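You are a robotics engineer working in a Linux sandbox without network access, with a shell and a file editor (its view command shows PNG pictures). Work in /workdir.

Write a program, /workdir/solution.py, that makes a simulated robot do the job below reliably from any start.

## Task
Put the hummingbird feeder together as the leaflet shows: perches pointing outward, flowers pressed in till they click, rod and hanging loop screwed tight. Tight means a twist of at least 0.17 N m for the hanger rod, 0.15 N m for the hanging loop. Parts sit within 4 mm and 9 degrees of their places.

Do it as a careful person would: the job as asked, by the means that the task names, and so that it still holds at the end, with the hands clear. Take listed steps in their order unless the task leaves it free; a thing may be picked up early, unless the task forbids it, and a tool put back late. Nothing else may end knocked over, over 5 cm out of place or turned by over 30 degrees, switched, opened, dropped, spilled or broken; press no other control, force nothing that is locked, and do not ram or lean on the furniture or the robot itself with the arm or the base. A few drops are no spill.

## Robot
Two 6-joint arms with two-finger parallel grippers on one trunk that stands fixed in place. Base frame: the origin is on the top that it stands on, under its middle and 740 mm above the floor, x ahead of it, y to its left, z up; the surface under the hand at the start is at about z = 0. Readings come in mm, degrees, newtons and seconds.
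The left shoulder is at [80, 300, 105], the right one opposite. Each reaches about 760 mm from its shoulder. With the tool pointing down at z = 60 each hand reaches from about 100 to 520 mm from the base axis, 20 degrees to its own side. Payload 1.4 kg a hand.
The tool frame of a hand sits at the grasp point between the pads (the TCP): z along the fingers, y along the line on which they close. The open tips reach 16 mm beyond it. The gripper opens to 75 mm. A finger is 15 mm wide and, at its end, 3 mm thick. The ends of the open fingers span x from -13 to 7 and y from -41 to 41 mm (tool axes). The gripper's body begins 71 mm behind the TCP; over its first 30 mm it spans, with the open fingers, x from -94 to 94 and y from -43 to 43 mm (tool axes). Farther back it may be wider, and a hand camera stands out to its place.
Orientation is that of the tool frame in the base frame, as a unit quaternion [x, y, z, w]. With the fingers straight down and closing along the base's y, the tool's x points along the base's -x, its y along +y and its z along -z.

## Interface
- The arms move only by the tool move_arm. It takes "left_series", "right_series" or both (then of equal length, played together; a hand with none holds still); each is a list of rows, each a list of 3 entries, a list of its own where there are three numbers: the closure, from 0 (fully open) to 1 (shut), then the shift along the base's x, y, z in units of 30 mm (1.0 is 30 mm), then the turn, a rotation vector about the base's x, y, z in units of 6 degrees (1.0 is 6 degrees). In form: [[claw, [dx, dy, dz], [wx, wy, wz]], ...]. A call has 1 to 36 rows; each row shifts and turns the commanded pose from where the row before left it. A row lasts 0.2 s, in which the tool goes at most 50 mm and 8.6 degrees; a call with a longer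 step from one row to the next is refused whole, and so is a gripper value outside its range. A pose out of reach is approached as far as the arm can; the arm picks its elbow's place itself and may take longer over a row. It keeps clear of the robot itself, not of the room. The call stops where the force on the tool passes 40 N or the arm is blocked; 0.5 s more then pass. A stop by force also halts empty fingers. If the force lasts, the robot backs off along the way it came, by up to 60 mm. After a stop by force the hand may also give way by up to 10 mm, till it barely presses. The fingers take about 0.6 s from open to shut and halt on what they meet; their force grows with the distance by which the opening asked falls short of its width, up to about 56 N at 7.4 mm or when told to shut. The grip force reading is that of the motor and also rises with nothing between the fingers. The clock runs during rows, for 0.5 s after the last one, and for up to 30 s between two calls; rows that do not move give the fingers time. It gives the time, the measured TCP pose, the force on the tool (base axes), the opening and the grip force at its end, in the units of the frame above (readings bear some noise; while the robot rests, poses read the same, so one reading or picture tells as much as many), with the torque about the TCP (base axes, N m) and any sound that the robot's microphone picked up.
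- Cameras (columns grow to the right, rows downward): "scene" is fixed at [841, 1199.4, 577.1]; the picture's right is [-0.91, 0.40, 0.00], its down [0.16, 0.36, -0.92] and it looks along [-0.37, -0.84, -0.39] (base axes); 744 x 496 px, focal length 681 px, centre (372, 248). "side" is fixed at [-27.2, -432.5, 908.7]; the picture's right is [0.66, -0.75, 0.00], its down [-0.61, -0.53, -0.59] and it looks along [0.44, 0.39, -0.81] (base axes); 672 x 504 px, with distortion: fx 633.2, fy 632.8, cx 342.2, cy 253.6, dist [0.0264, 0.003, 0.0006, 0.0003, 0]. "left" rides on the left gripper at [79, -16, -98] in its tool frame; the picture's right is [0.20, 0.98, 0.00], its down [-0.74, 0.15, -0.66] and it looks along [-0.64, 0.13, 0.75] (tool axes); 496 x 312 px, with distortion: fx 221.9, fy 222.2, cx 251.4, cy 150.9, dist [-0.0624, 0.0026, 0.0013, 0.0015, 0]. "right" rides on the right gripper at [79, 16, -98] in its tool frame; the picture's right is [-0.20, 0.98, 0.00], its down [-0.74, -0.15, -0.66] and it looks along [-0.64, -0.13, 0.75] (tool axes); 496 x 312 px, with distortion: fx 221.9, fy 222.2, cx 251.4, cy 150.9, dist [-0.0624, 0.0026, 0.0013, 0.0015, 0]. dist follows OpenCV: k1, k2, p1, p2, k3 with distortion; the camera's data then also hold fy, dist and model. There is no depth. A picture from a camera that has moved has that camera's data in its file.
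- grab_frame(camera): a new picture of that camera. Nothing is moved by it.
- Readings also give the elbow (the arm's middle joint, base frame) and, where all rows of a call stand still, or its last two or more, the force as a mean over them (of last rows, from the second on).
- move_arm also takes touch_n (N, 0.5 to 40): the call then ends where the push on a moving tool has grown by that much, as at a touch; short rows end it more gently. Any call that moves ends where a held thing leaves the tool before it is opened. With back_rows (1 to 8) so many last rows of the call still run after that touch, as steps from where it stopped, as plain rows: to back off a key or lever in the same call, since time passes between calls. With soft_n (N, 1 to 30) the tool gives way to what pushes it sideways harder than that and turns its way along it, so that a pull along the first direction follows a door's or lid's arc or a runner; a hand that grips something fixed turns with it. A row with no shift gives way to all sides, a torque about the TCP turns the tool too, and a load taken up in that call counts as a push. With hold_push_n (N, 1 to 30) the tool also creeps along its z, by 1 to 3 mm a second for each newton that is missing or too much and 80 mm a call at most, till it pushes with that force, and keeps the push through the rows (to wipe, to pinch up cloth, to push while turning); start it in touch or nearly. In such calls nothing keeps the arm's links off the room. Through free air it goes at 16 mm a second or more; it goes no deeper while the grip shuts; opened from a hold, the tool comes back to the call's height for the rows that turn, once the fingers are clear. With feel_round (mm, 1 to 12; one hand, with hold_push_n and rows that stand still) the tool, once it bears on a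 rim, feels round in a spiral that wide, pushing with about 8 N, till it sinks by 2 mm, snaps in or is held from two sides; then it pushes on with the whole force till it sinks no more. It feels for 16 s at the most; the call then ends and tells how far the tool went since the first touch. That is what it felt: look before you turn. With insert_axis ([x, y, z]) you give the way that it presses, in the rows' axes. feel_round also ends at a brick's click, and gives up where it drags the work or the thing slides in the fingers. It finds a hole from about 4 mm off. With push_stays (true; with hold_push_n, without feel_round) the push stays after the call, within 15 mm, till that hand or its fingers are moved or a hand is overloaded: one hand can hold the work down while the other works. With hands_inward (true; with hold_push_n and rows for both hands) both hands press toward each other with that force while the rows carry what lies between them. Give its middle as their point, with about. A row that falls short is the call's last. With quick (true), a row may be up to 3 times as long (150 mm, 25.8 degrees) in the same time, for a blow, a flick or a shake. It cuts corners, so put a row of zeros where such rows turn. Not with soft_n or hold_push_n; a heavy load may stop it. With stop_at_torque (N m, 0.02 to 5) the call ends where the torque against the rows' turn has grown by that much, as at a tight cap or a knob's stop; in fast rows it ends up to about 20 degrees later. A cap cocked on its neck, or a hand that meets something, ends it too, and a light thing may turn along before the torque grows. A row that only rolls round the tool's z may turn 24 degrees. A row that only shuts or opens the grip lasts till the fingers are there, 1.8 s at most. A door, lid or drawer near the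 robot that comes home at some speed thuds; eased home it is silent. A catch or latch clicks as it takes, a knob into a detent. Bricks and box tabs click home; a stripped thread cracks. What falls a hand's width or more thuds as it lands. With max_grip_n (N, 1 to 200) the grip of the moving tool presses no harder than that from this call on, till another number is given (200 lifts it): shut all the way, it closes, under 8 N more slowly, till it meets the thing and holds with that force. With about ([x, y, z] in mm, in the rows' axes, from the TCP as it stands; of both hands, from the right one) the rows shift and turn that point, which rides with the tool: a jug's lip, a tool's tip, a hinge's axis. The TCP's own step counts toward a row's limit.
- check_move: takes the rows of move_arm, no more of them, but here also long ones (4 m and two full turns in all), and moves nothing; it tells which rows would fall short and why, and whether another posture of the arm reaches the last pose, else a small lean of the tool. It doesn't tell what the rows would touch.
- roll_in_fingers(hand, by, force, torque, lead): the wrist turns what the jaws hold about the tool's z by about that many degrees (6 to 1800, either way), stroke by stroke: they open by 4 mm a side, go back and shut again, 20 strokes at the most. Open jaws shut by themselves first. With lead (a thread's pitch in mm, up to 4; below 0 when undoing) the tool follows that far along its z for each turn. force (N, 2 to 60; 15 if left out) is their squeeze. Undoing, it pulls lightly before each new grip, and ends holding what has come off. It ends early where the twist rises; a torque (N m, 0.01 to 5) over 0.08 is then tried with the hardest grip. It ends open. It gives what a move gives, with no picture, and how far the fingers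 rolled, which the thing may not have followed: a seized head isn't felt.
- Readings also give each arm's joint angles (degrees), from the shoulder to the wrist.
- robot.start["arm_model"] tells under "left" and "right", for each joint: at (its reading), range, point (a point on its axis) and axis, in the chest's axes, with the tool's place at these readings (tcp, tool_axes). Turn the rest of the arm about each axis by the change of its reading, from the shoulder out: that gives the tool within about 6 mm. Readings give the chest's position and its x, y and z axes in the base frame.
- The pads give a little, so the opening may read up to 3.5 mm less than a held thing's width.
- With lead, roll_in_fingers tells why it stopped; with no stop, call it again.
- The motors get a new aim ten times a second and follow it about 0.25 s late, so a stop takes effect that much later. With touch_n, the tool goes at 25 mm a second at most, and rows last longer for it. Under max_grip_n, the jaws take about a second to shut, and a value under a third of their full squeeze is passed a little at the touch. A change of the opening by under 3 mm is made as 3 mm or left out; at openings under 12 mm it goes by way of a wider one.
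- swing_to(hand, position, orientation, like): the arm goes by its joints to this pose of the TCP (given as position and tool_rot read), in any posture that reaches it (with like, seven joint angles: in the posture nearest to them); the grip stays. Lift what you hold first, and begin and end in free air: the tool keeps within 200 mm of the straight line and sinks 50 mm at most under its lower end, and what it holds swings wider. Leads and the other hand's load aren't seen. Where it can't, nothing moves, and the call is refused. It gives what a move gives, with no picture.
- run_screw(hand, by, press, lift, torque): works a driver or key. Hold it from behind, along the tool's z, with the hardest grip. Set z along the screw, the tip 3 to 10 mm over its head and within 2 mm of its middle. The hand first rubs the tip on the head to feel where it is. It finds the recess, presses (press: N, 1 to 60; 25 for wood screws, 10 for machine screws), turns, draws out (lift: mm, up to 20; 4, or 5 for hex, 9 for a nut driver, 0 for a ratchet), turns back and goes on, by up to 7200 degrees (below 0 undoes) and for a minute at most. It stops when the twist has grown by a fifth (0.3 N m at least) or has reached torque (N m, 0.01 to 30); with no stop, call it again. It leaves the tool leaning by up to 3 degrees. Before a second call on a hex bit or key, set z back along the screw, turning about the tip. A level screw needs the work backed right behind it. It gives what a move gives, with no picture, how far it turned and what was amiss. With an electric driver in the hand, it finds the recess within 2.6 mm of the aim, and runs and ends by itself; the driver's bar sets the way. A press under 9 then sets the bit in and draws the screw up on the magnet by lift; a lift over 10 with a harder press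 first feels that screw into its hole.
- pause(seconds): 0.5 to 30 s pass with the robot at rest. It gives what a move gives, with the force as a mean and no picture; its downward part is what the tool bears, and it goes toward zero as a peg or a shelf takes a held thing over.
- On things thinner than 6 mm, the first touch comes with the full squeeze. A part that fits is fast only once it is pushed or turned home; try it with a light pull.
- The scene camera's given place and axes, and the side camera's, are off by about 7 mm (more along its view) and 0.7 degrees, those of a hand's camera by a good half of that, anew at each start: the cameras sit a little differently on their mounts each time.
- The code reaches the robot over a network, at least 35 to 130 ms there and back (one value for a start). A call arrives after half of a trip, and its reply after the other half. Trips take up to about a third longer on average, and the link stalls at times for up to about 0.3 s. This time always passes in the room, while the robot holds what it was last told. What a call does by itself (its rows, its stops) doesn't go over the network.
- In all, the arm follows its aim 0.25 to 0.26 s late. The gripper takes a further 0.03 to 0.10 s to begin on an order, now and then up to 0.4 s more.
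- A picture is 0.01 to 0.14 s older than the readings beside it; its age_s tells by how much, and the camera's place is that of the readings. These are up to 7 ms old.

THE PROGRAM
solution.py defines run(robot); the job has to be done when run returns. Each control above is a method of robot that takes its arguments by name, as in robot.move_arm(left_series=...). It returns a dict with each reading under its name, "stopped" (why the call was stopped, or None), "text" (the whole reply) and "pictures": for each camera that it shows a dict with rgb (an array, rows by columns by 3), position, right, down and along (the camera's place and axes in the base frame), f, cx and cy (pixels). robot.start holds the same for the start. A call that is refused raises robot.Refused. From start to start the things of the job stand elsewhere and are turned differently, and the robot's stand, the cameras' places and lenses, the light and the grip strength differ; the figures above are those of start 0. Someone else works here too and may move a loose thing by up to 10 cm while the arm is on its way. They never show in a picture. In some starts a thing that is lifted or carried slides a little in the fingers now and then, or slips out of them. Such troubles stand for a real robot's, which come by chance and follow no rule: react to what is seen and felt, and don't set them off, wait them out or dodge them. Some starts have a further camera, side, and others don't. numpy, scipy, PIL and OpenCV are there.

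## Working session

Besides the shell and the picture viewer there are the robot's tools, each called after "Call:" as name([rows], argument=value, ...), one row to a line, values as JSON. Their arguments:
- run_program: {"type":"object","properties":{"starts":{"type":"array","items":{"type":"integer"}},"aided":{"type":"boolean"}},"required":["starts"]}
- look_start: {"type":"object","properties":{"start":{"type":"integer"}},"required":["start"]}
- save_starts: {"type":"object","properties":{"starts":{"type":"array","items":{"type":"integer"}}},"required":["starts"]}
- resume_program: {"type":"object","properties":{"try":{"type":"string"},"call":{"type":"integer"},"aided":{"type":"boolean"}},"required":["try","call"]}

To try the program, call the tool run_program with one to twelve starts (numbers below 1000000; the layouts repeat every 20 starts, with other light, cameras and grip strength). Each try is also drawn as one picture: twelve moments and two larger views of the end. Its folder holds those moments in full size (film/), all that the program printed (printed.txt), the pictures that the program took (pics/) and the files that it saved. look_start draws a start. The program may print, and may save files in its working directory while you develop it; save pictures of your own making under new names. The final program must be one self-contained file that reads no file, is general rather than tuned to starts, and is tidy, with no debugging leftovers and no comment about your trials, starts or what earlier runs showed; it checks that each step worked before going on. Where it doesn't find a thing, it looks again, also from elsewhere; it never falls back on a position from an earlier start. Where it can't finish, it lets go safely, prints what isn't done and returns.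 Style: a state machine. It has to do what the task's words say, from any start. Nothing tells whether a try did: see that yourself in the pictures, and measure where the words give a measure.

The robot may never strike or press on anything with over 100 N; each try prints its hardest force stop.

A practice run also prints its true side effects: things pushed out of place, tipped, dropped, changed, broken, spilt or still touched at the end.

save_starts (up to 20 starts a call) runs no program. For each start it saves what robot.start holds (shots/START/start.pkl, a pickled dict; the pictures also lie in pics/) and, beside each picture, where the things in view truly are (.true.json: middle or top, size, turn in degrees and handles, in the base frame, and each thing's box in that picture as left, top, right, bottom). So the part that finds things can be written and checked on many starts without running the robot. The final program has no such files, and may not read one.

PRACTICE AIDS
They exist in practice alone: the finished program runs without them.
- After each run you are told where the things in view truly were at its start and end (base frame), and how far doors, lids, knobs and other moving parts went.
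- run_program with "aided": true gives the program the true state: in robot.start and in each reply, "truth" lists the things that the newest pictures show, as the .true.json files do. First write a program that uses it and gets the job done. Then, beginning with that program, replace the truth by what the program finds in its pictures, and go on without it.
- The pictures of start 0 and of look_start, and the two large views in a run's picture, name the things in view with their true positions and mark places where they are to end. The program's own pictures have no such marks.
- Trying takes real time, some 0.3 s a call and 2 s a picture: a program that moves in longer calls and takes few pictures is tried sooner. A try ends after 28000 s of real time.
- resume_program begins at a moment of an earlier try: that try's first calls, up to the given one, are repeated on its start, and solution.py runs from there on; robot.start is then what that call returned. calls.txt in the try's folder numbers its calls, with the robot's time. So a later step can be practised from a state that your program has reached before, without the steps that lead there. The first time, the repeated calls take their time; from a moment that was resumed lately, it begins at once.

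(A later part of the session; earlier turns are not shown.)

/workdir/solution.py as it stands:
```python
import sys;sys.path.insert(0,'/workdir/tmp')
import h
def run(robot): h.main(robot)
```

```bash
cd /workdir && cat src/p00* src/p10* src/p20* 2>/dev/null
```

```text
"""Assembles the hummingbird feeder with two soft arms and their hand cameras."""
import copy
import itertools

import cv2
import numpy as np
from scipy.optimize import least_squares
from scipy.spatial.transform import Rotation

cv2.setNumThreads(1)

# ---------------------------------------------------------------- rigid motions
DEG = np.pi / 180
X_AXIS, Y_AXIS, UP = np.eye(3)
DOWNWARD = np.diag([-1.0, 1.0, -1.0])


def rx(a):
    c, s = np.cos(a), np.sin(a)
    return np.array([[1, 0, 0], [0, c, -s], [0, s, c]])


def ry(a):
    c, s = np.cos(a), np.sin(a)
    return np.array([[c, 0, s], [0, 1, 0], [-s, 0, c]])


def rz(a):
    c, s = np.cos(a), np.sin(a)
    return np.array([[c, -s, 0], [s, c, 0], [0, 0, 1]])


def rotation(vector):
    return cv2.Rodrigues(np.asarray(vector, float))[0]


def rotvec(R):
    return Rotation.from_matrix(R).as_rotvec()


def pose(R=None, p=(0, 0, 0)):
    T = np.eye(4)
    if R is not None:
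        T[:3, :3] = R
    T[:3, 3] = p
    return T


def shift(x=0.0, y=0.0, z=0.0):
    return pose(None, (x, y, z))


def inv(T):
    return pose(T[:3, :3].T, -T[:3, :3].T @ T[:3, 3])


def apply(T, points):
    return np.asarray(points, float) @ T[:3, :3].T + T[:3, 3]


def moved(T, by):
    return pose(T[:3, :3], T[:3, 3] + by)


def turned(T, R, about):
    return pose(R @ T[:3, :3], about + R @ (T[:3, 3] - about))


def norm(v):
    return float(np.linalg.norm(v))


def unit(v):
    v = np.asarray(v, float)
    return v / (np.linalg.norm(v, axis=-1, keepdims=True) + 1e-12)


def angle_between(a, b):
    return float(np.arccos(np.clip(unit(a) @ unit(b), -1, 1)))


def align(a, b):
    """The least rotation that takes direction a to direction b."""
    axis = np.cross(a, b)
    if norm(axis) < 1e-9:
        axis = np.cross(a, (0.3, 0.5, 0.8))
    return rotation(unit(axis) * angle_between(a, b))


def gap(A, B):
    """Distance (mm) and angle (degrees) between two poses."""
    cosine = (np.trace(A[:3, :3].T @ B[:3, :3]) - 1) / 2
    return norm(A[:3, 3] - B[:3, 3]), float(np.arccos(np.clip(cosine, -1, 1)) / DEG)


def blend(A, B, t):
    R = rotation(t * rotvec(B[:3, :3] @ A[:3, :3].T)) @ A[:3, :3]
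    return pose(R, A[:3, 3] + t * (B[:3, 3] - A[:3, 3]))


def wrap(a, period=2 * np.pi):
    return (a + period / 2) % period - period / 2


def heading(v):
    return float(np.arctan2(v[1], v[0]))


def sigmoid(x):
    return 1 / (1 + np.exp(-np.clip(x, -30, 30)))


# ---------------------------------------------------------------- meshes
GREEN, RED, YELLOW, ORANGE, BRASS, COPPER, BLACK, WOOD, PAPER, HOLE, FINGER, NOTHING = range(12)


class Mesh:
    """Closed triangle surfaces with a material for each face."""

    def __init__(self, V, F, material):
        self.V, self.F, self.material = V, F, material
        self.N = unit(np.cross(V[F[:, 1]] - V[F[:, 0]], V[F[:, 2]] - V[F[:, 0]]))
        self._edges = None

    def __add__(self, other):
        return Mesh(np.vstack([self.V, other.V]), np.vstack([self.F, other.F + len(self.V)]),
                    np.concatenate([self.material, other.material]))

    def at(self, T):
        return Mesh(apply(T, self.V), self.F, self.material)

    def edges(self):
        """Vertex pairs, the two faces of each, and whether it is sharp and convex."""
        if self._edges is None:
            half = np.vstack([self.F[:, [0, 1]], self.F[:, [1, 2]], self.F[:, [2, 0]]])
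            face = np.tile(np.arange(len(self.F)), 3)
            order = np.argsort(half.min(1) * len(self.V) + half.max(1), kind="stable")
            E, f1, f2 = half[order[::2]], face[order[::2]], face[order[1::2]]
            bend = (self.N[f1] * self.N[f2]).sum(1)
            convex = (np.cross(self.N[f1], self.N[f2]) * (self.V[E[:, 1]] - self.V[E[:, 0]])).sum(1) > 0
            keep = bend < 0.99999
            self._edges = E[keep], f1[keep], f2[keep], bend[keep] < 0.75, convex[keep]
        return self._edges


def union(meshes):
    return sum(meshes[1:], meshes[0])


def loft(rings, material, closed=False):
    """The solid through rings of equally many points that run anticlockwise, lowest first."""
    n, m = len(rings[0]), len(rings)
    i, j = np.arange(n), (np.arange(n) + 1) % n
    V, F = list(rings), []
    for k in range(m if closed else m - 1):
        a, b = k * n, (k + 1) % m * n
        F += [np.c_[a + i, a + j, b + j], np.c_[a + i, b + j, b + i]]
    if not closed:
        V += [rings[0].mean(0)[None], rings[-1].mean(0)[None]]
        F += [np.c_[j, i, 0 * i + m * n], np.c_[(m - 1) * n + i, (m - 1) * n + j, 0 * i + m * n + 1]]
    F = np.vstack(F)
    return Mesh(np.vstack(V), F, np.full(len(F), material))


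def circle(r, z, n=24):
    a = np.arange(n) * 2 * np.pi / n
    r = r * (1 + (np.pi / n) ** 2 / 3)
    return np.c_[r * np.cos(a), r * np.sin(a), np.full(n, float(z))]


def square(side, z, n=24):
    ring = circle(1, z, n)
    ring[:, :2] *= side / 2 / np.abs(ring[:, :2]).max(1, keepdims=True)
    return ring


def rect(x0, x1, y0, y1, z):
    return np.array([[x0, y0, z], [x1, y0, z], [x1, y1, z], [x0, y1, z]], float)


def box(x0, x1, y0, y1, z0, z1, material):
    return loft([rect(x0, x1, y0, y1, z0), rect(x0, x1, y0, y1, z1)], material)


def lathe(profile, material, n=24, closed=False):
    return loft([circle(r, z, n) for r, z in profile], material, closed)


def fourfold(mesh):
    return union([mesh.at(pose(rz(k * np.pi / 2))) for k in range(4)])


def cast(V, F, rays):
    """Face and depth at which rays from the origin meet a mesh; face -1 where they miss."""
    A, B, C = V[F[:, 0]], V[F[:, 1]], V[F[:, 2]]
    planes = np.stack([np.cross(B, C), np.cross(C, A), np.cross(A, B)])
    volume = (planes[0] * A).sum(1)
    flat = V[:, :2] / np.maximum(V[:, 2:], 1.0)
    near = (flat[F].max(1) >= rays[:, :2].min(0)) & (flat[F].min(1) <= rays[:, :2].max(0))
    front = np.flatnonzero((volume < -1e-6) & near.all(1))
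    if not len(front):
        return np.full(len(rays), -1), np.full(len(rays), np.inf)
    planes = (planes[:, front] / volume[front, None]).astype(np.float32)
    a, b, c = (rays.astype(np.float32) @ p.T for p in planes)
    nearness = (a + b + c) * (np.minimum(np.minimum(a, b), c) >= -1e-7)
    best = nearness.argmax(1)
    nearness = nearness[np.arange(len(rays)), best]
    return np.where(nearness > 0, front[best], -1), 1 / np.maximum(nearness, 1e-9)


# ---------------------------------------------------------------- pictures
class View:
    """A picture, the pose T of its camera, and what stands in front of the things looked for."""

    def __init__(self, picture, T=None, blockers=None):
        self.rgb = np.asarray(picture["rgb"]).astype(np.float32)
        self.height, self.width = self.rgb.shape[:2]
        self.focal = np.array([picture["f"], picture.get("fy", picture["f"])], float)
        self.centre = np.array([picture["cx"], picture["cy"]], float) - 0.5
        self.dist = np.asarray(picture.get("dist", np.zeros(5)), float)
        self.T = stated_pose(picture) if T is None else T
        self.blockers = blockers
        self.white = None
        self.clear = np.ones((self.height, self.width), np.float32)   # 0 where the robot is in the way
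        self.known = np.zeros_like(self.clear)                        # 1 where a thing that has been found shows
        self._maps = {}

    def pixels(self, P):
        """Pixels of points that are given in the camera's frame."""
        x, y = (P[:, :2] / np.maximum(P[:, 2:], 1.0)).T
        k1, k2, p1, p2, k3 = self.dist
        r2 = np.minimum(x * x + y * y, 3.0)
        k = 1 + r2 * (k1 + r2 * (k2 + r2 * k3))
        return np.c_[x * k + 2 * p1 * x * y + p2 * (r2 + 2 * x * x),
                     y * k + 2 * p2 * x * y + p1 * (r2 + 2 * y * y)] * self.focal + self.centre

    def project(self, points):
        return self.pixels(apply(inv(self.T), np.atleast_2d(points)))

    def rays(self, pixels):
        """Directions in the camera's frame, with a depth of one."""
        pixels = np.atleast_2d(pixels)
        rays = np.c_[(pixels - self.centre) / self.focal, np.ones(len(pixels))]
        for _ in range(8):
            rays[:, :2] += (pixels - self.pixels(rays)) / self.focal
        return rays

    def on_level(self, pixels, z):
        """Where the rays through pixels meet the level plane at height z."""
        d = self.rays(pixels) @ self.T[:3, :3].T
        return self.T[:3, 3] + d * ((z - self.T[2, 3]) / np.minimum(d[:, 2], -1e-3))[:, None]

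    def inside(self, pixels, border=0):
        return ((pixels >= border) & (pixels <= np.array([self.width, self.height]) - 1 - border)).all(-1)

    def silhouette(self, mesh):
        """The pixels that a mesh covers."""
        P = apply(inv(self.T), mesh.V)
        mask = np.zeros((self.height, self.width), np.uint8)
        facing = (mesh.N * (mesh.V[mesh.F[:, 0]] - self.T[:3, 3])).sum(1) < 0
        for corners in np.round(self.pixels(P) * 16).astype(np.int32)[mesh.F[facing & (P[mesh.F, 2] > 10).all(1)]]:
            cv2.fillConvexPoly(mask, corners, 1, cv2.LINE_8, 4)
        return mask

    def hide(self, balls):
        """Marks what the gripper and some balls cover as not seen."""
        mask = cv2.dilate(self.silhouette(self.blockers.at(self.T)), np.ones((11, 11), np.uint8))
        P = apply(inv(self.T), balls[:, :3])
        for centre, depth, radius in zip(self.pixels(P), P[:, 2], balls[:, 3]):
            if depth > 1.5 * radius:
                cv2.circle(mask, centre.astype(int).tolist(), int(1.2 * radius * self.focal[0] / depth + 4), 1, -1)
        self.clear = 1 - mask.astype(np.float32)

    def explain(self, mesh, bears=False):
        """Marks the pixels that a mesh accounts for; if it may bear other things, only those of its own colour."""
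        silhouette, brush, material = self.silhouette(mesh), np.ones((5, 5), np.uint8), mesh.material[0]
        mask = cv2.dilate(silhouette, brush).astype(np.float32)
        if material == WOOD:
            mask *= self.chance(WOOD)
        elif bears:
            mask -= cv2.erode(silhouette, brush) * (1 - self.chance(material))
        self.known = np.maximum(self.known, mask)

    def news(self, material):
        return self.chance(material) * (1 - self.known)

    def worth(self, point):
        """How good a look this view has of a point; 0 if it doesn't see it."""
        P = apply(inv(self.T), point)
        pixel = self.pixels(P[None])
        if P[2] < 0.55 * norm(P) or not self.inside(pixel, 4)[0]:
            return 0.0
        around = pixel + np.array([[0, 0], [1, 0], [-1, 0], [0, 1], [0, -1]]) * 14 * self.focal / P[2]
        return float((sample(self.clear, around[None])[0] * self.inside(around)).mean() ** 2 * 200 / max(norm(P), 120))

    def log_tones(self):
        r, g, b = cv2.split(np.log(cv2.GaussianBlur(self.rgb, (0, 0), 0.6) + 8))
        return np.dstack([(r + g + b) / 3, r - g, g - b])

    def own_white(self):
        """The tones of the table, going by this picture alone."""
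        tones = self.log_tones()[::4, ::4].reshape(-1, 3)
        plain = (np.abs(tones[:, 1]) < 0.22) & (np.abs(tones[:, 2]) < 0.3) & (tones[:, 0] > np.percentile(tones[:, 0], 80) - 0.7)
        return np.median(tones[plain] if plain.sum() > 50 else tones, 0)

    def balance(self, white):
        self.white, self._maps = white, {}

    def tones(self):
        """Log lightness, redness and yellowness of each pixel, measured from the table's."""
        if "tones" not in self._maps:
            self._maps["tones"] = cv2.split(self.log_tones() - (self.own_white() if self.white is None else self.white).astype(np.float32))
        return self._maps["tones"]

    def chance(self, material):
        """How much each pixel looks like a material, from 0 to 1."""
        if material not in self._maps:
            self._maps[material] = colour_chance(material, *self.tones()).astype(np.float32)
        return self._maps[material]


def stated_pose(picture):
    u, _, v = np.linalg.svd(np.stack([picture["right"], picture["down"], picture["along"]], 1))
    return pose(u @ v, picture["position"])


def colour_chance(material, light, red, yellow):
    if material == GREEN:
        return sigmoid((-red - 0.22) / 0.05)
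    if material == RED:
        return sigmoid((red - 0.45) / 0.08) * sigmoid((0.3 * red - yellow) / 0.06)
    if material == YELLOW:
        return sigmoid((yellow - 0.42) / 0.08) * sigmoid((0.08 + 0.16 * yellow - red) / 0.04)
    if material == BRASS:
        return sigmoid((yellow + 0.5 * red - 0.42) / 0.08) * sigmoid((0.8 * yellow - red) / 0.06)
    if material in (COPPER, ORANGE):
        return sigmoid((red - 0.26) / 0.05) * sigmoid((red - 0.45 * yellow) / 0.05)
    if material == FINGER:
        return sigmoid((-light - 0.6) / 0.12) * sigmoid((0.3 - np.hypot(red + 0.08, yellow + 0.1)) / 0.05)
    if material == BLACK:   # bluer than the shadows on the table
        return colour_chance(FINGER, light - 0.05, red, yellow) * (0.2 + 0.8 * sigmoid((-yellow - 0.05 * light - 0.06) / 0.015))
    if material == WOOD:
        return sigmoid((yellow - 0.08) / 0.025) * sigmoid((0.45 - yellow) / 0.05) * sigmoid((0.25 - np.abs(red)) / 0.04)
    if material == PAPER:
        return sigmoid((light - 0.12) / 0.1) * sigmoid((0.06 - yellow) / 0.025)
    return np.full_like(light, 0.5)


def sample(image, pixels):
    pixels = pixels.astype(np.float32)
    return cv2.remap(image, pixels[..., 0], pixels[..., 1], cv2.INTER_LINEAR, borderMode=cv2.BORDER_REPLICATE)


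# ---------------------------------------------------------------- fitting models to edges
class Outline:
    """Points on the edges of a posed mesh that a view can see, with what lies on either side."""

    def __init__(self, view, mesh, T, others=None, most=260):
        C = inv(view.T) @ T
        V = apply(C, mesh.V)
        E, f1, f2, sharp, convex = mesh.edges()
        facing = ((mesh.N @ C[:3, :3].T) * V[mesh.F[:, 0]]).sum(1) < 0
        a, b = V[E[:, 0]], V[E[:, 1]]
        shown = np.where(facing[f1] == facing[f2], sharp & facing[f1], convex)
        shown = np.flatnonzero(shown & (np.minimum(a[:, 2], b[:, 2]) > 15))
        pa, pb = view.pixels(a[shown]), view.pixels(b[shown])
        length = np.linalg.norm(pb - pa, axis=1) * (view.inside(pa, -40) | view.inside(pb, -40))
        ends = np.cumsum(length)
        total = ends[-1] if len(ends) else 0.0
        self.spacing = max(1.5, total / most)
        along = np.arange(self.spacing / 2, total, self.spacing)
        k = np.searchsorted(ends, along)
        t = (1 - (ends[k] - along) / length[k])[:, None]
        self.edge, self.t = E[shown[k]], t
        P = a[shown[k]] * (1 - t) + b[shown[k]] * t
        self.pixel = view.pixels(P)
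        tangent = unit(view.pixels(P + 0.3 * unit(b[shown[k]] - a[shown[k]])) - self.pixel)
        self.normal = np.c_[tangent[:, 1], -tangent[:, 0]]
        self.point = apply(inv(C), P)
        self.inner = self.outer = np.zeros(len(P), int)
        self.all = len(P)
        if not len(P):
            return
        F, material, N = mesh.F, mesh.material, mesh.N @ C[:3, :3].T
        for extra in (None if others is None else others.at(inv(view.T)), view.blockers):
            if extra is not None:
                F, V = np.vstack([F, extra.F + len(V)]), np.vstack([V, extra.V])
                material, N = np.concatenate([material, extra.material]), np.vstack([N, extra.N])
        ray = P / P[:, 2:]
        aside = np.c_[1.3 * self.normal / view.focal, np.zeros(len(P))]
        face, depth = (v.reshape(3, -1) for v in cast(V, F, np.vstack([ray, ray - aside, ray + aside])))
        flip = depth[2] < depth[1]
        self.normal[flip] *= -1
        near, far = np.where(flip, face[2], face[1]), np.where(flip, face[1], face[2])
        material = np.append(material, NOTHING)
        self.inner, self.outer = material[near], material[far]
        step = np.abs(depth[1] - depth[2]) > 0.03 * P[:, 2]
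        distinct = (self.inner != self.outer) | step | ((N[near] * N[far]).sum(1) < 0.85)
        own = ((near >= 0) & (near < len(mesh.F))) | ((far >= 0) & (far < len(mesh.F)) & (self.inner != FINGER))
        self.keep((depth[0] > P[:, 2] - 0.8) & (near >= 0) & own & distinct & view.inside(self.pixel, 2))

    def keep(self, which):
        for name in ("edge", "t", "pixel", "normal", "point", "inner", "outer"):
            setattr(self, name, getattr(self, name)[which])

    def border(self):
        """Which points part two materials that differ in colour."""
        alike = np.isin(self.inner, (BLACK, FINGER)) & np.isin(self.outer, (BLACK, FINGER))
        return (self.inner != self.outer) & ~alike


def edge_candidates(view, outline, reach):
    """Offsets along each normal at which the picture has an edge, and how well each one suits."""
    steps = np.arange(-reach - 3, reach + 3.01, 0.5)
    line = outline.pixel[:, None] + steps[None, :, None] * outline.normal[:, None]
    beside = outline.normal[:, None, ::-1] * [1, -1]
    colour = (sample(view.rgb, line - beside) + sample(view.rgb, line) + sample(view.rgb, line + beside)) / 3
    shiny = (outline.inner == BRASS) & outline.border()
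    grey = colour[shiny].mean(2, keepdims=True)
    colour[shiny] = (colour[shiny] + 8) / (grey + 8) * (0.35 * grey + 0.65 * grey.mean(1, keepdims=True))
    tint = 200 * np.clip(sample(view.tones()[2], line), -0.12, 0.04) * (outline.inner == BLACK)[:, None]
    both = np.dstack([colour, tint])
    slope = np.linalg.norm(both[:, 8:-4] + both[:, 7:-5] - both[:, 5:-7] - both[:, 4:-8], axis=2) / 2
    lightness = np.minimum(colour[:, 9:-3].mean(2), colour[:, 3:-9].mean(2))
    before, middle, after = slope[:, :-2], slope[:, 1:-1], slope[:, 2:]
    peak = (middle > before) & (middle >= after)
    offset = steps[7:-7] + 0.25 * np.clip((after - before) / (2 * middle - before - after + 1e-6), -1, 1)
    strength = (middle / (5 + 0.12 * lightness[:, 1:-1])) ** 2
    suits = np.zeros_like(middle)
    border = outline.border()
    for inner, outer in set(zip(outline.inner, outline.outer)):
        rows = (outline.inner == inner) & (outline.outer == outer)
        mine = sample(view.chance(outer if inner == HOLE else inner), line[rows])
        low, high = (mine[:, 2:-12] + mine[:, 4:-10]) / 2, (mine[:, 12:-2] + mine[:, 10:-4]) / 2
        if inner == HOLE:
            suits[rows] = 0.8 * high
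        elif outer == HOLE:
            suits[rows] = 0.8 * low
        elif border[rows][0]:
            suits[rows] = low * (1 - high) + 0.08 * low + 0.01
        else:
            suits[rows] = 0.4 * low * high
    return offset, peak * suits * strength / (1 + strength) * view.inside(line[:, 7:-7], 1)


def pixel_jacobian(view, T, outline, pivot):
    """Offsets of the outline's points along their normals, and their change with a small motion."""
    world = apply(T, outline.point)
    P = apply(inv(view.T), world)
    n = outline.normal * view.focal
    along = np.c_[n, -(n * P[:, :2]).sum(1) / P[:, 2]] / P[:, 2:] @ view.T[:3, :3].T
    offset = ((view.pixels(P) - outline.pixel) * outline.normal).sum(1)
    return offset, np.c_[along, np.cross(world - pivot, along)]


def match(candidates, offset, blur):
    """Each point's distance to the edge that it most likely belongs to, and its weight."""
    where, suits = candidates
    miss = where - offset[:, None]
    weight = suits * np.exp(-0.5 * (miss / blur) ** 2)
    sharp = weight ** 2
    return (sharp * miss).sum(1) / (sharp.sum(1) + 1e-12), weight.sum(1) / (weight.sum(1) + 0.15)


def spread(shift_mm, turn_deg, axes=None):
    """The information matrix of a pose that is known to these tolerances along the given axes."""
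    info = np.diag(1 / np.r_[np.broadcast_to(shift_mm, 3), np.broadcast_to(turn_deg, 3) * DEG] ** 2)
    frame = np.kron(np.eye(2), np.eye(3) if axes is None else axes)
    return frame @ info @ frame.T


def difference(T, prior, centre):
    return np.r_[apply(T, centre) - apply(prior, centre), rotvec(T[:3, :3] @ prior[:3, :3].T)]


class Fit:
    """A fitted pose T, with how well the pictures bear out the model's border (score, a share) and inner edges (detail)."""

    def __init__(self, T, score=0.0, detail=0.0, seen=0.0, info=None):
        self.T, self.score, self.detail, self.seen, self.info = T, score, detail, seen, info


def fit(views, mesh, T, info, others=None, reach=8, prior=None, centre=None, most=260):
    """Moves a mesh from pose T until its edges lie on those of the pictures, which may look a little swollen or shrunk."""
    prior = T if prior is None else prior
    centre = (mesh.V.min(0) + mesh.V.max(0)) / 2 if centre is None else centre
    swell = 0.0
    for span in [r for r in (16, 8, 4) if r <= reach] + [2.5]:
        outlines = [(v, o) for v in views for o in [Outline(v, mesh, T, others, most)] if len(o.point)]
        if not outlines:
            return Fit(T)
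        found = [edge_candidates(v, o, span) for v, o in outlines]
        for blur in np.geomspace(span * 0.55, max(span * 0.22, 0.6), 5):
            pivot = apply(T, centre)
            H, g = np.pad(info, (0, 1)), np.r_[-info @ difference(T, prior, centre), -swell / 0.25 ** 2]
            H[6, 6] = 1 / 0.25 ** 2
            good, count = np.zeros(2), 0.0
            for (view, outline), candidates in zip(outlines, found):
                offset, J = pixel_jacobian(view, T, outline, pivot)
                border = outline.border()
                J = np.c_[J, outline.outer == NOTHING]
                miss, weight = match(candidates, offset + swell * J[:, 6], blur)
                inner = outline.outer == outline.inner
                inner |= np.isin(outline.inner, (HOLE, ORANGE)) | np.isin(outline.outer, (HOLE, ORANGE))
                good += outline.spacing * np.array([(weight[border] > 0.5).sum(), (weight[inner] - 0.2).sum()])
                count += outline.spacing * border.sum()
                weight = weight * min(outline.spacing / 4, 1) / (0.7 * blur) ** 2
                H += J.T @ (J * weight[:, None])
                g += J.T @ (weight * miss)
            step = np.linalg.solve(H, g)
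            T, swell = moved(turned(T, rotation(step[3:6]), pivot), step[:3]), swell + step[6]
    return Fit(T, *good / max(count, 1), count, H[:6, :6] - np.outer(H[6, :6], H[6, :6]) / H[6, 6])


def best_shift(view, mesh, T, reach, others=None):
    """Slides a mesh across the picture to where its colours agree best with it."""
    outline = Outline(view, mesh, T, others, 200)
    outline.keep(outline.border() & (outline.inner != HOLE))
    if len(outline.point) < 8:
        return T
    stride = max(1.5, reach / 14)
    steps = np.arange(-reach, reach + 0.1, stride)
    shifts = np.stack(np.meshgrid(steps, steps), -1).reshape(-1, 1, 2)
    score = -0.08 * len(outline.point) * (shifts[:, 0] ** 2).sum(1) / reach ** 2
    for material in set(outline.inner):
        rows = outline.inner == material
        at, across = outline.pixel[rows] + shifts, max(1.8, 0.8 * stride) * outline.normal[rows]
        score += (sample(view.chance(material), at - across) - sample(view.chance(material), at + across)).sum(1)
    middle = outline.pixel.mean(0)
    before, after = view.rays([middle, middle + shifts[score.argmax(), 0]]) @ view.T[:3, :3].T
    return turned(T, align(before, after), view.T[:3, 3])
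```

```bash
cd /workdir && cat build.sh; cat src/p15* src/p30* src/p40*
```

```text
#!/bin/sh
# build.sh final -> self-contained solution.py ; build.sh dev -> harness
cd /workdir
if [ "$1" = final ]; then python - <<'PY'
import glob
open('solution.py','w').write('\n\n\n'.join(open(f).read().strip('\n') for f in sorted(glob.glob('src/p??_*.py')))+'\n')
PY
else printf "import sys;sys.path.insert(0,'/workdir/tmp')\nimport h\ndef run(robot): h.main(robot)\n" > solution.py; fi
# ---------------------------------------------------------------- the parts (mm, each standing on z = 0)
SOCKET_R, SOCKET_Z, PORT_R, RIM_Z = 86.1, 25.9, 50.1, 34.1


def make_basin():
    bowl = lathe([(56, 0), (64, 7.4), (71.1, 29), (71.1, RIM_Z), (63.3, RIM_Z), (63.5, 7.8)], GREEN, 40)
    socket = [rect(SOCKET_R - 4.3, SOCKET_R + 4.3, -4.3, 4.3, z) for z in (SOCKET_Z, 10)]
    lug = loft([rect(64, 94.7, -8.85, 8.85, z) for z in (8, SOCKET_Z)] + socket, GREEN)
    return bowl + fourfold(lug) + box(-7, 7, -7, 7, 2, 51.6, GREEN) + lathe([(2.85, 50), (2.85, 66.5), (2, 67.3)], BRASS, 12)


def make_cover():
    rings = [circle(74.5, 0, 40), circle(74.5, 5.7, 40), circle(16.8, 5.7, 40), circle(16.8, 19.4, 40), square(14.7, 19.4, 40), square(14.7, 0, 40)]
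    return loft(rings, RED, True) + fourfold(lathe([(4.8, 5.2), (4.8, 5.73)], HOLE, 12).at(shift(PORT_R)))


def make_flower():
    a = np.arange(40) * 9 * DEG
    off = wrap(a, 72 * DEG)
    r = 8.26 * np.cos(off) + np.sqrt(8.0 ** 2 - (8.26 * np.sin(off)) ** 2)
    petals = loft([np.c_[r * np.cos(a), r * np.sin(a), 0 * a + z] for z in (11.9, 20.3)], YELLOW)
    return petals + lathe([(2.8, 0), (4, 3.5), (4, 13)], YELLOW, 12) + lathe([(5.7, 19), (5.7, 20.7)], ORANGE, 12)


def make_perch():
    peg = loft([rect(-s, s, -s, s, z) for s, z in ((2.7, 0), (4.0, 3.2), (4.0, 18))], BLACK)
    arm = lathe([(2.85, 0), (2.85, 32)], BLACK, 10).at(pose(ry(np.pi / 2), (0, 0, 25.9)))
    bar = lathe([(2.85, -21), (2.85, 21)], BLACK, 10).at(pose(rx(np.pi / 2), (32, 0, 25.9)))
    return peg + box(-6.55, 6.55, -6.65, 6.65, 17.3, 30.5, BLACK) + arm + bar


def make_moat():
    return lathe([(22.7, 0), (24.7, 1.8), (24.7, 19.6), (21.7, 19.6), (21.9, 3.5), (7.1, 3.5), (7.1, 19.5), (3.1, 19.5), (3.1, 0)], COPPER, 28, True)


def make_rod():
    return lathe([(12.1, 0), (12.1, 14.4), (3.75, 20.8), (3.75, 71.6), (8.85, 71.6), (8.85, 74.7), (2.75, 74.7), (2.75, 106.2)], BRASS, 16)


def make_loop():
    a = np.arange(8) * np.pi / 4
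    ring = lathe(list(zip(13.65 + 2.55 * np.cos(a), 2.55 * np.sin(a))), BRASS, 16, True).at(pose(rx(np.pi / 2), (0, 0, 32.4)))
    return lathe([(3.1, 10), (3.1, 0), (9.85, 0), (9.85, 13.6), (3.4, 19.8)], BRASS, 16) + ring


# ---------------------------------------------------------------- the arms' geometry
SIDES = {"left": 1, "right": -1}
LOWEST = np.array([-148, -88, 2, -88, -88, -118]) * DEG
HIGHEST = np.array([148, 118, 175, 88, 88, 118]) * DEG
WRIST_TO_TCP = np.array([44.0, 0.0, 166.2])
FOREARM, FOREARM_BEND = np.hypot(60, 245), np.arctan2(60, 245)
WIDEST, FINGERTIP = 75.0, np.array([1.2, 0.0, 16.0])

# A finger in slices along the tool's z: z, back edge, front edge, inner face, outer face.
FINGER_SLICES = np.array([[-55, -82, 6.8, 4.0, 23.0], [-48, -64, 6.7, 3.2, 21.8], [-33, -46.2, 6.7, 2.0, 15.7],
                          [-18, -33.5, 6.9, 1.2, 8.7], [-3, -18.8, 6.4, 0.0, 5.6], [8, -9.7, 6.4, 0.0, 3.9],
                          [13, -4.9, 6.6, 0.0, 2.5], [14, -2.2, 4.5, 0.0, 2.0]])


def spins(axis, angles):
    """A stack of rotations about one axis of the frame."""
    i, j = (axis + 1) % 3, (axis + 2) % 3
    T = np.tile(np.eye(4), (len(angles), 1, 1))
    T[:, i, i] = T[:, j, j] = np.cos(angles)
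    T[:, j, i] = np.sin(angles)
    T[:, i, j] = -T[:, j, i]
    return T


def link_frames(side, Q):
    """Frames of the upper arm, forearm, wrist, wrist's end and tool for rows of joint angles."""
    a, b, c, d, e, f = np.atleast_2d(Q).T
    upper = shift(60, 300 * side) @ spins(2, a) @ shift(20, 0, 105) @ spins(1, b)
    fore = upper @ shift(z=264) @ spins(1, c)
    wrist = fore @ shift(-60, 0, 245) @ spins(1, d)
    end = wrist @ shift(z=74) @ spins(0, -e)
    return upper, fore, wrist, end, end @ spins(2, f) @ shift(*WRIST_TO_TCP)


def forward(side, q):
    return link_frames(side, q)[-1][0]


def inverse(side, T):
    """Joint angles for a tool pose or a stack of them; NaN where the arm is too short."""
    R = T[..., :3, :3]
    W = T[..., :3, 3] - R @ WRIST_TO_TCP - (60, 300 * side, 0)
    a = np.arctan2(W[..., 1], W[..., 0])
    ahead = np.cos(a)[..., None] * R[..., 0, :] + np.sin(a)[..., None] * R[..., 1, :]
    across = np.cos(a)[..., None] * R[..., 1, :] - np.sin(a)[..., None] * R[..., 0, :]
    pitch = np.arctan2(ahead[..., 2], R[..., 2, 2]) % (2 * np.pi)
    r = np.hypot(W[..., 0], W[..., 1]) - 20 - 74 * np.sin(pitch)
    z = W[..., 2] - 105 - 74 * np.cos(pitch)
    cosine = (r * r + z * z - 264 ** 2 - FOREARM ** 2) / (2 * 264 * FOREARM)
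    bend = np.arccos(np.where(np.abs(cosine) < 1, cosine, np.nan))
    b = np.arctan2(r, z) - np.arctan2(FOREARM * np.sin(bend), 264 + FOREARM * np.cos(bend))
    c = bend + FOREARM_BEND
    return np.stack([a, b, c, pitch - b - c, np.arcsin(np.clip(across[..., 2], -1, 1)),
                     np.arctan2(across[..., 0], across[..., 1])], -1)


def jacobian(side, q):
    """Shift (mm) and turn of the tool for a radian of each joint."""
    T = link_frames(side, q + 1e-5 * np.vstack([np.zeros(6), np.eye(6)]))[-1]
    turn = T[1:, :3, :3] @ T[0, :3, :3].T
    return np.c_[T[1:, :3, 3] - T[0, :3, 3], turn[:, 2, 1], turn[:, 0, 2], turn[:, 1, 0]].T / 1e-5


def weight_torques(side, q):
    """About what the arm's own weight does to each joint, in N m."""
    _, fore, wrist, _, tool = link_frames(side, q + 1e-4 * np.vstack([np.zeros(6), np.eye(6)]))
    height = 0.9 * (tool @ (-35, 0, -100, 1))[:, 2] + 1.2 * wrist[:, 2, 3] + 1.5 * fore[:, 2, 3]
    return (height[0] - height[1:]) * 98.1


def finger_mesh(width):
    return union([loft([rect(back, front, *sorted((s * (width / 2 + inner), s * (width / 2 + outer))), z)
                        for z, back, front, inner, outer in FINGER_SLICES], FINGER) for s in (1, -1)])


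def jaw_base_mesh(width):
    return box(-90, 7.5, -width / 2 - 25, width / 2 + 25, -62, -46, FINGER) + box(-90, 10, -50, 50, -85, -58, FINGER)


def gripper_mesh(width):
    return finger_mesh(width) + jaw_base_mesh(width)


def string_of_balls(start, end, radius, count):
    return np.c_[np.linspace(start, end, count), np.full(count, float(radius))]


def finger_balls():
    """Balls (x, y, z, radius) that fill the finger on the +y side of shut jaws."""
    balls = []
    for z in (13.5, 10, 6, 1.5, -4, -10, -17, -25, -34, -44, -54):
        back, front, inner, outer = (np.interp(z, FINGER_SLICES[:, 0], FINGER_SLICES[:, k]) for k in range(1, 5))
        r, y = (outer - inner) / 2, (outer + inner) / 2
        balls.append(string_of_balls((back + r, y, z), (front - r, y, z), r, int((front - back) / (2.5 + 1.3 * r)) + 1))
    return np.vstack(balls)


FINGER_BALLS = finger_balls()
LINK_BALLS = [string_of_balls((0, 0, 30), (0, 0, 264), 45, 5),
              np.vstack([string_of_balls((-60, 0, 30), (-60, 0, 190), 38, 4), [[-60, 0, 245, 45]]]),
              np.array([[-50, 0, 74, 42], [0, 0, 45, 36]], float),
              np.array([[0, 0, 0, 38], [0, 0, 40, 36]], float)]


def hand_balls(side, width):
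    """Balls that fill the fingers, the gripper's body and its camera, in the tool's frame."""
    finger = FINGER_BALLS + (0, width / 2, 0, 0)
    rail = [(x, y, -72, 14) for x in (-78, -55, -32, -5) for y in (-34, -12, 12, 34)]
    rest = [(-44, 0, -98, 36), (-75, 0, -95, 20), (5, -6 * side, -110, 8), (25, -9 * side, -110, 8),
            (45, -12 * side, -110, 8), (62, -14 * side, -110, 8), (88, -18 * side, -108, 21)]
    return np.vstack([finger, finger * (1, -1, 1, 1), rail, rest])


def carry(frames, balls):
    """Balls in each of a stack of frames."""
    centres = balls[:, :3] @ frames[:, :3, :3].transpose(0, 2, 1) + frames[:, None, :3, 3]
    return np.concatenate([centres, np.broadcast_to(balls[:, 3:], centres.shape[:2] + (1,))], -1)


def stated_mount(side):
    return stated_pose({"right": (0.202 * side, 0.979, 0), "down": (-0.739, 0.153 * side, -0.657),
                        "along": (-0.643, 0.132 * side, 0.754), "position": (78.7, -16.2 * side, -98.8)})


# ---------------------------------------------------------------- moving an arm
STIFFNESS = np.array([80, 80, 80, 10, 10, 10.0])                 # N m for a radian
FRICTION = np.array([0.29, 0.32, 0.32, 0.52, 0.58, 0.48]) * DEG  # how far an unloaded joint trails its aim
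DRAG = 0.115 / STIFFNESS                                         # and how much farther for a N m of load
GIVE = np.array([0.04, 0.04, 0.05, 0.33, 0.7, 0.4]) * DEG        # unread bending for a N m
PLAY = np.array([0.1, 0.05, 0.01, 0.01, 0.03, 0.05]) * DEG       # unread slack in the gears
RUN_UP = np.array([1.2, 1.2, 1.2, 1.8, 1.8, 1.8]) * DEG
FREE, NOD = np.zeros(6), np.eye(6)[1]


class Trouble(Exception):
    """A step did not work out; the state machine decides what to try next."""


class Lag:
    """How far each joint comes to rest behind its aim, learnt as the arm moves."""

    def __init__(self):
        self.weights = np.tile([1.0, 0.0, 0.0], (6, 1))
        self.doubt = np.tile(np.diag([0.15, 0.4, 0.12 * DEG]) ** 2, (6, 1, 1))

    @staticmethod
    def terms(load, direction):
        return np.stack([direction * (FRICTION + DRAG * np.abs(load)), DRAG * load, np.ones_like(load)], -1)

    def expect(self, load, direction):
        return (self.terms(load, direction) * self.weights).sum(-1)

    def learn(self, joints, load, direction, lag):
        misses = np.clip(lag - self.expect(load, direction), -0.5 * DEG, 0.5 * DEG)
        for k in np.flatnonzero(joints):
            terms = self.terms(load, direction)[k]
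            gain = self.doubt[k] @ terms / (terms @ self.doubt[k] @ terms + (0.18 * DEG) ** 2)
            self.weights[k] += gain * misses[k]
            self.doubt[k] += np.diag([0.01, 0.02, 0.015 * DEG]) ** 2 - np.outer(gain, terms @ self.doubt[k])


class Arm:
    """One arm. Poses are true ones: the readings are corrected by what calibration has found."""

    def __init__(self, robot, name):
        self.robot, self.name, self.side = robot, name, SIDES[name]
        self.base, self.offsets, self.mount = np.eye(4), np.zeros(6), stated_mount(self.side)
        self.lag, self.direction = Lag(), np.zeros(6)
        self.push = FREE               # force and torque that the tool is told to exert
        self.closure, self.squeeze = 0.0, 200
        self.load = self.hold = None   # the thing in the fingers, and its pose in the tool's frame
        self.heard, self.white = "", None   # sounds so far; the table's colour in this arm's camera
        self.foot = np.array([60.0, 300 * self.side])
        self.take(robot.start)
        self.aim = self.read.copy()

    def take(self, reply):
        self.reply, key = reply, self.name + "_"
        self.read = inverse(self.side, pose(Rotation.from_quat(reply[key + "tool_rot"]).as_matrix(), reply[key + "position"]))
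        self.felt = np.r_[reply.get(key + "mean force", reply[key + "wrist_force"]), reply[key + "ft_torque"]]
        self.width = reply[key + "grip_width"]
        self.heard += " " + str(reply.get("heard", ""))

    def torques(self, q, wrench):
        return jacobian(self.side, q).T @ (wrench * [1e-3, 1e-3, 1e-3, 1, 1, 1]) if wrench.any() else np.zeros(6)

    @property
    def bent(self):
        """The joint angles as read, with the bending and slack that the motors don't see."""
        load = weight_torques(self.side, self.read) - self.torques(self.read, self.push)
        return self.read + GIVE * load - PLAY * self.direction

    @property
    def q(self):
        return self.bent + self.offsets

    @property
    def pose(self):
        return self.tools(self.q)[0]

    def tools(self, Q):
        return self.base @ link_frames(self.side, Q)[-1]

    def reach(self, tools):
        return inverse(self.side, inv(self.base) @ tools)

    def room(self, Q):
        """Degrees left to the nearest joint limit, true or as read, or to the stretched elbow, near which the readings mislead."""
        room = np.minimum(Q - LOWEST - np.maximum(self.offsets, 0), HIGHEST + np.minimum(self.offsets, 0) - Q).min(-1)
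        room = np.minimum(room, (Q[..., 2] - FOREARM_BEND - 24 * DEG) / 2) / DEG
        return np.where(np.isnan(room), -99.0, room)

    def body(self, Q, tool_balls):
        """Balls that fill the whole arm, for each of some postures."""
        return np.concatenate([carry(self.base @ F, balls) for F, balls in zip(link_frames(self.side, Q), LINK_BALLS + [tool_balls])], 1)

    def balls(self, width=None):
        balls = hand_balls(self.side, self.width if width is None else width)
        return balls if self.load is None else np.vstack([balls, carry(self.hold[None], self.load.kind.balls)[0]])

    def resync(self):
        """Gives the arm an absolute aim where it stands, in free air."""
        T = forward(self.side, self.read)
        self.aim = self.read.copy()
        self.take(self.robot.swing_to(hand=self.name, position=T[:3, 3].tolist(),
                                      orientation=Rotation.from_matrix(T[:3, :3]).as_quat().tolist()))

    def rows(self, aims):
        rows, before = [], forward(self.side, self.aim)
        for T in link_frames(self.side, aims)[-1]:
            step, turn = (T[:3, 3] - before[:3, 3]) / 30, rotvec(T[:3, :3] @ before[:3, :3].T) / (6 * DEG)
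            parts = int(max(norm(step) / 1.6, norm(turn) / 1.4)) + 1
            rows += [[self.closure, (step / parts).tolist(), (turn / parts).tolist()]] * parts
            before = T
        return rows

    def send(self, aims, still=2, **extra):
        """Plays joint aims, one a row; raises Trouble if the robot did not go through with them."""
        aims = np.clip(aims, LOWEST + 0.3 * DEG, HIGHEST - 0.3 * DEG)
        rows = self.rows(aims) + [[self.closure, [0, 0, 0], [0, 0, 0]]] * still
        for first in range(0, len(rows), 36):
            reply = self.robot.move_arm(**{self.name + "_series": rows[first:first + 36]}, max_grip_n=self.squeeze, **extra)
            self.take(reply)
            short = [k for k in reply if "out of reach" in k]
            if reply["stopped"] or short:
                self.aim = self.read.copy()
                raise Trouble(f"the {self.name} arm was stopped: {reply['stopped'] or short[0]}")
        self.aim = aims[-1].copy()

    def follow(self, path, push=None, still=2, free=True, **extra):
        """Goes through true joint angles, each joint led by its lag, while what the tool exerts goes over to push."""
        push = self.push if push is None else push
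        at, run, aims = self.q, np.zeros(6), []
        for q, share in zip(path, np.linspace(0, 1, len(path) + 1)[1:]):
            effort = self.torques(q, self.push + share * (push - self.push))
            load = weight_torques(self.side, q) - effort
            step = np.where(np.abs(q - at) > 0.06 * DEG, q - at, 0)
            run = np.where(step * run < 0, step, run + step)
            at, self.direction = at + step, np.where(run, np.sign(run), self.direction)
            aims.append(q - self.offsets - GIVE * load + PLAY * self.direction + effort / STIFFNESS
                        + self.lag.expect(load, np.clip(run / (0.15 * DEG), -1, 1)))
        self.push = push
        self.send(np.array(aims), still, **extra)
        if free and still >= 2 and not push.any():
            self.lag.learn(np.abs(run) > 0.7 * DEG, load, self.direction, self.aim - self.read)

    def straight(self, A, B, step=8.0, turn=3.0):
        """Joint angles along the straight way between two poses."""
        count = int(max(np.array(gap(A, B)) / (step, turn))) + 1
        path = self.reach(np.array([blend(A, B, (k + 1) / count) for k in range(count)]))
        if self.room(path).min() < -4:
            raise Trouble(f"the {self.name} arm cannot go straight there")
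        return path

    def line(self, T, step=8.0, **how):
        self.follow(self.straight(self.pose, T, step), **how)

    def travel(self, corners):
        """Goes by the joints through corner postures, easing in and out of each leg."""
        path, at = [], self.q
        for q in corners:
            tools = self.tools(np.linspace(at, q, 9))
            length = np.sum([gap(A, B) for A, B in zip(tools, tools[1:])], 0)
            count = int(max(length / (32, 6.2))) + 2
            t = np.arange(1, count + 1) / count
            path += list(at + (t - 0.5 * np.sin(2 * np.pi * t) / (2 * np.pi))[:, None] * (q - at))
            at = q
        self.follow(np.array(path))

    def lever(self, q, tip):
        """How a point of the tool moves for a radian of each joint."""
        points = self.tools(q + 1e-4 * np.vstack([np.zeros(6), np.eye(6)])) @ np.r_[tip, 1]
        return (points[1:, :3] - points[0, :3]).T / 1e-4

    def miss(self, tip, target):
        """By how much a nod of the shoulder would take the tool's tip past a target."""
        turn = (target - apply(self.pose, tip))[2] / self.lever(self.q, tip)[2, 1]
        miss = apply(self.tools(self.q + NOD * turn)[0], tip) - target
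        return miss * (1, 1, 0)

    def hover(self, T, tip, height=3.5, tolerance=0.45):
        """Stops where a nod of the shoulder alone brings the tool's tip to where pose T has it.

        The joints stick on small corrections, so every attempt is a fresh run-up."""
        target, lead = apply(T, tip), np.zeros(3)
        J = self.lever(self.reach(T), tip)
        signs = np.array([1, 1, 1, -1, -np.sign(J[:, 0] @ J[:, 4]) or 1, 1])
        run_up = signs * RUN_UP
        run_up[1] += max(J[2] @ run_up + 5, 0) / -J[2, 1]
        for attempt in range(9):
            q = self.reach(moved(T, lead)) + NOD * height / J[2, 1]
            self.follow(q - np.outer([1, 1, 0.6, 0.3, 0.1, 0], run_up))
            miss = self.miss(tip, target)
            if norm(miss) < tolerance + 0.06 * attempt:
                break
            lead -= miss / (attempt + 2)

    def nod(self, tip, height):
        """Lowers the tool's tip to a height by the shoulder alone."""
        turn = (height - apply(self.pose, tip)[2]) / self.lever(self.q, tip)[2, 1]
        self.follow(self.q + np.outer(np.linspace(0, turn, 5)[1:], NOD), free=False)

    def press(self, force, rows=3):
        """Pushes straight down where the tool stands."""
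        self.follow(np.tile(self.q, (rows, 1)), np.r_[0, 0, -force, 0, 0, 0], free=False)

    def stir(self, radius, depth):
        """Aims deeper and leads the tool round in a small spiral, so that what it holds finds its hole."""
        T, share = self.pose, np.arange(1, 25) / 24
        offsets = radius * np.sin(np.pi * share)[:, None] ** 0.5 * np.c_[np.cos(6 * np.pi * share), np.sin(6 * np.pi * share), 0 * share]
        self.follow(self.reach(np.array([moved(T, offset - depth * UP) for offset in offsets])), free=False)

    def grip(self, width, squeeze=200):
        self.closure, self.squeeze = float(np.clip(1 - width / WIDEST, 0, 1)), squeeze
        self.send(self.aim[None], 2)

    def picture(self):
        reply = self.robot.grab_frame(camera=self.name)
        self.heard += " " + str(reply.get("heard", ""))
        view = View(reply["pictures"][self.name])
        view.arm, view.bent, view.opening = self, self.bent, self.width
        return view
```

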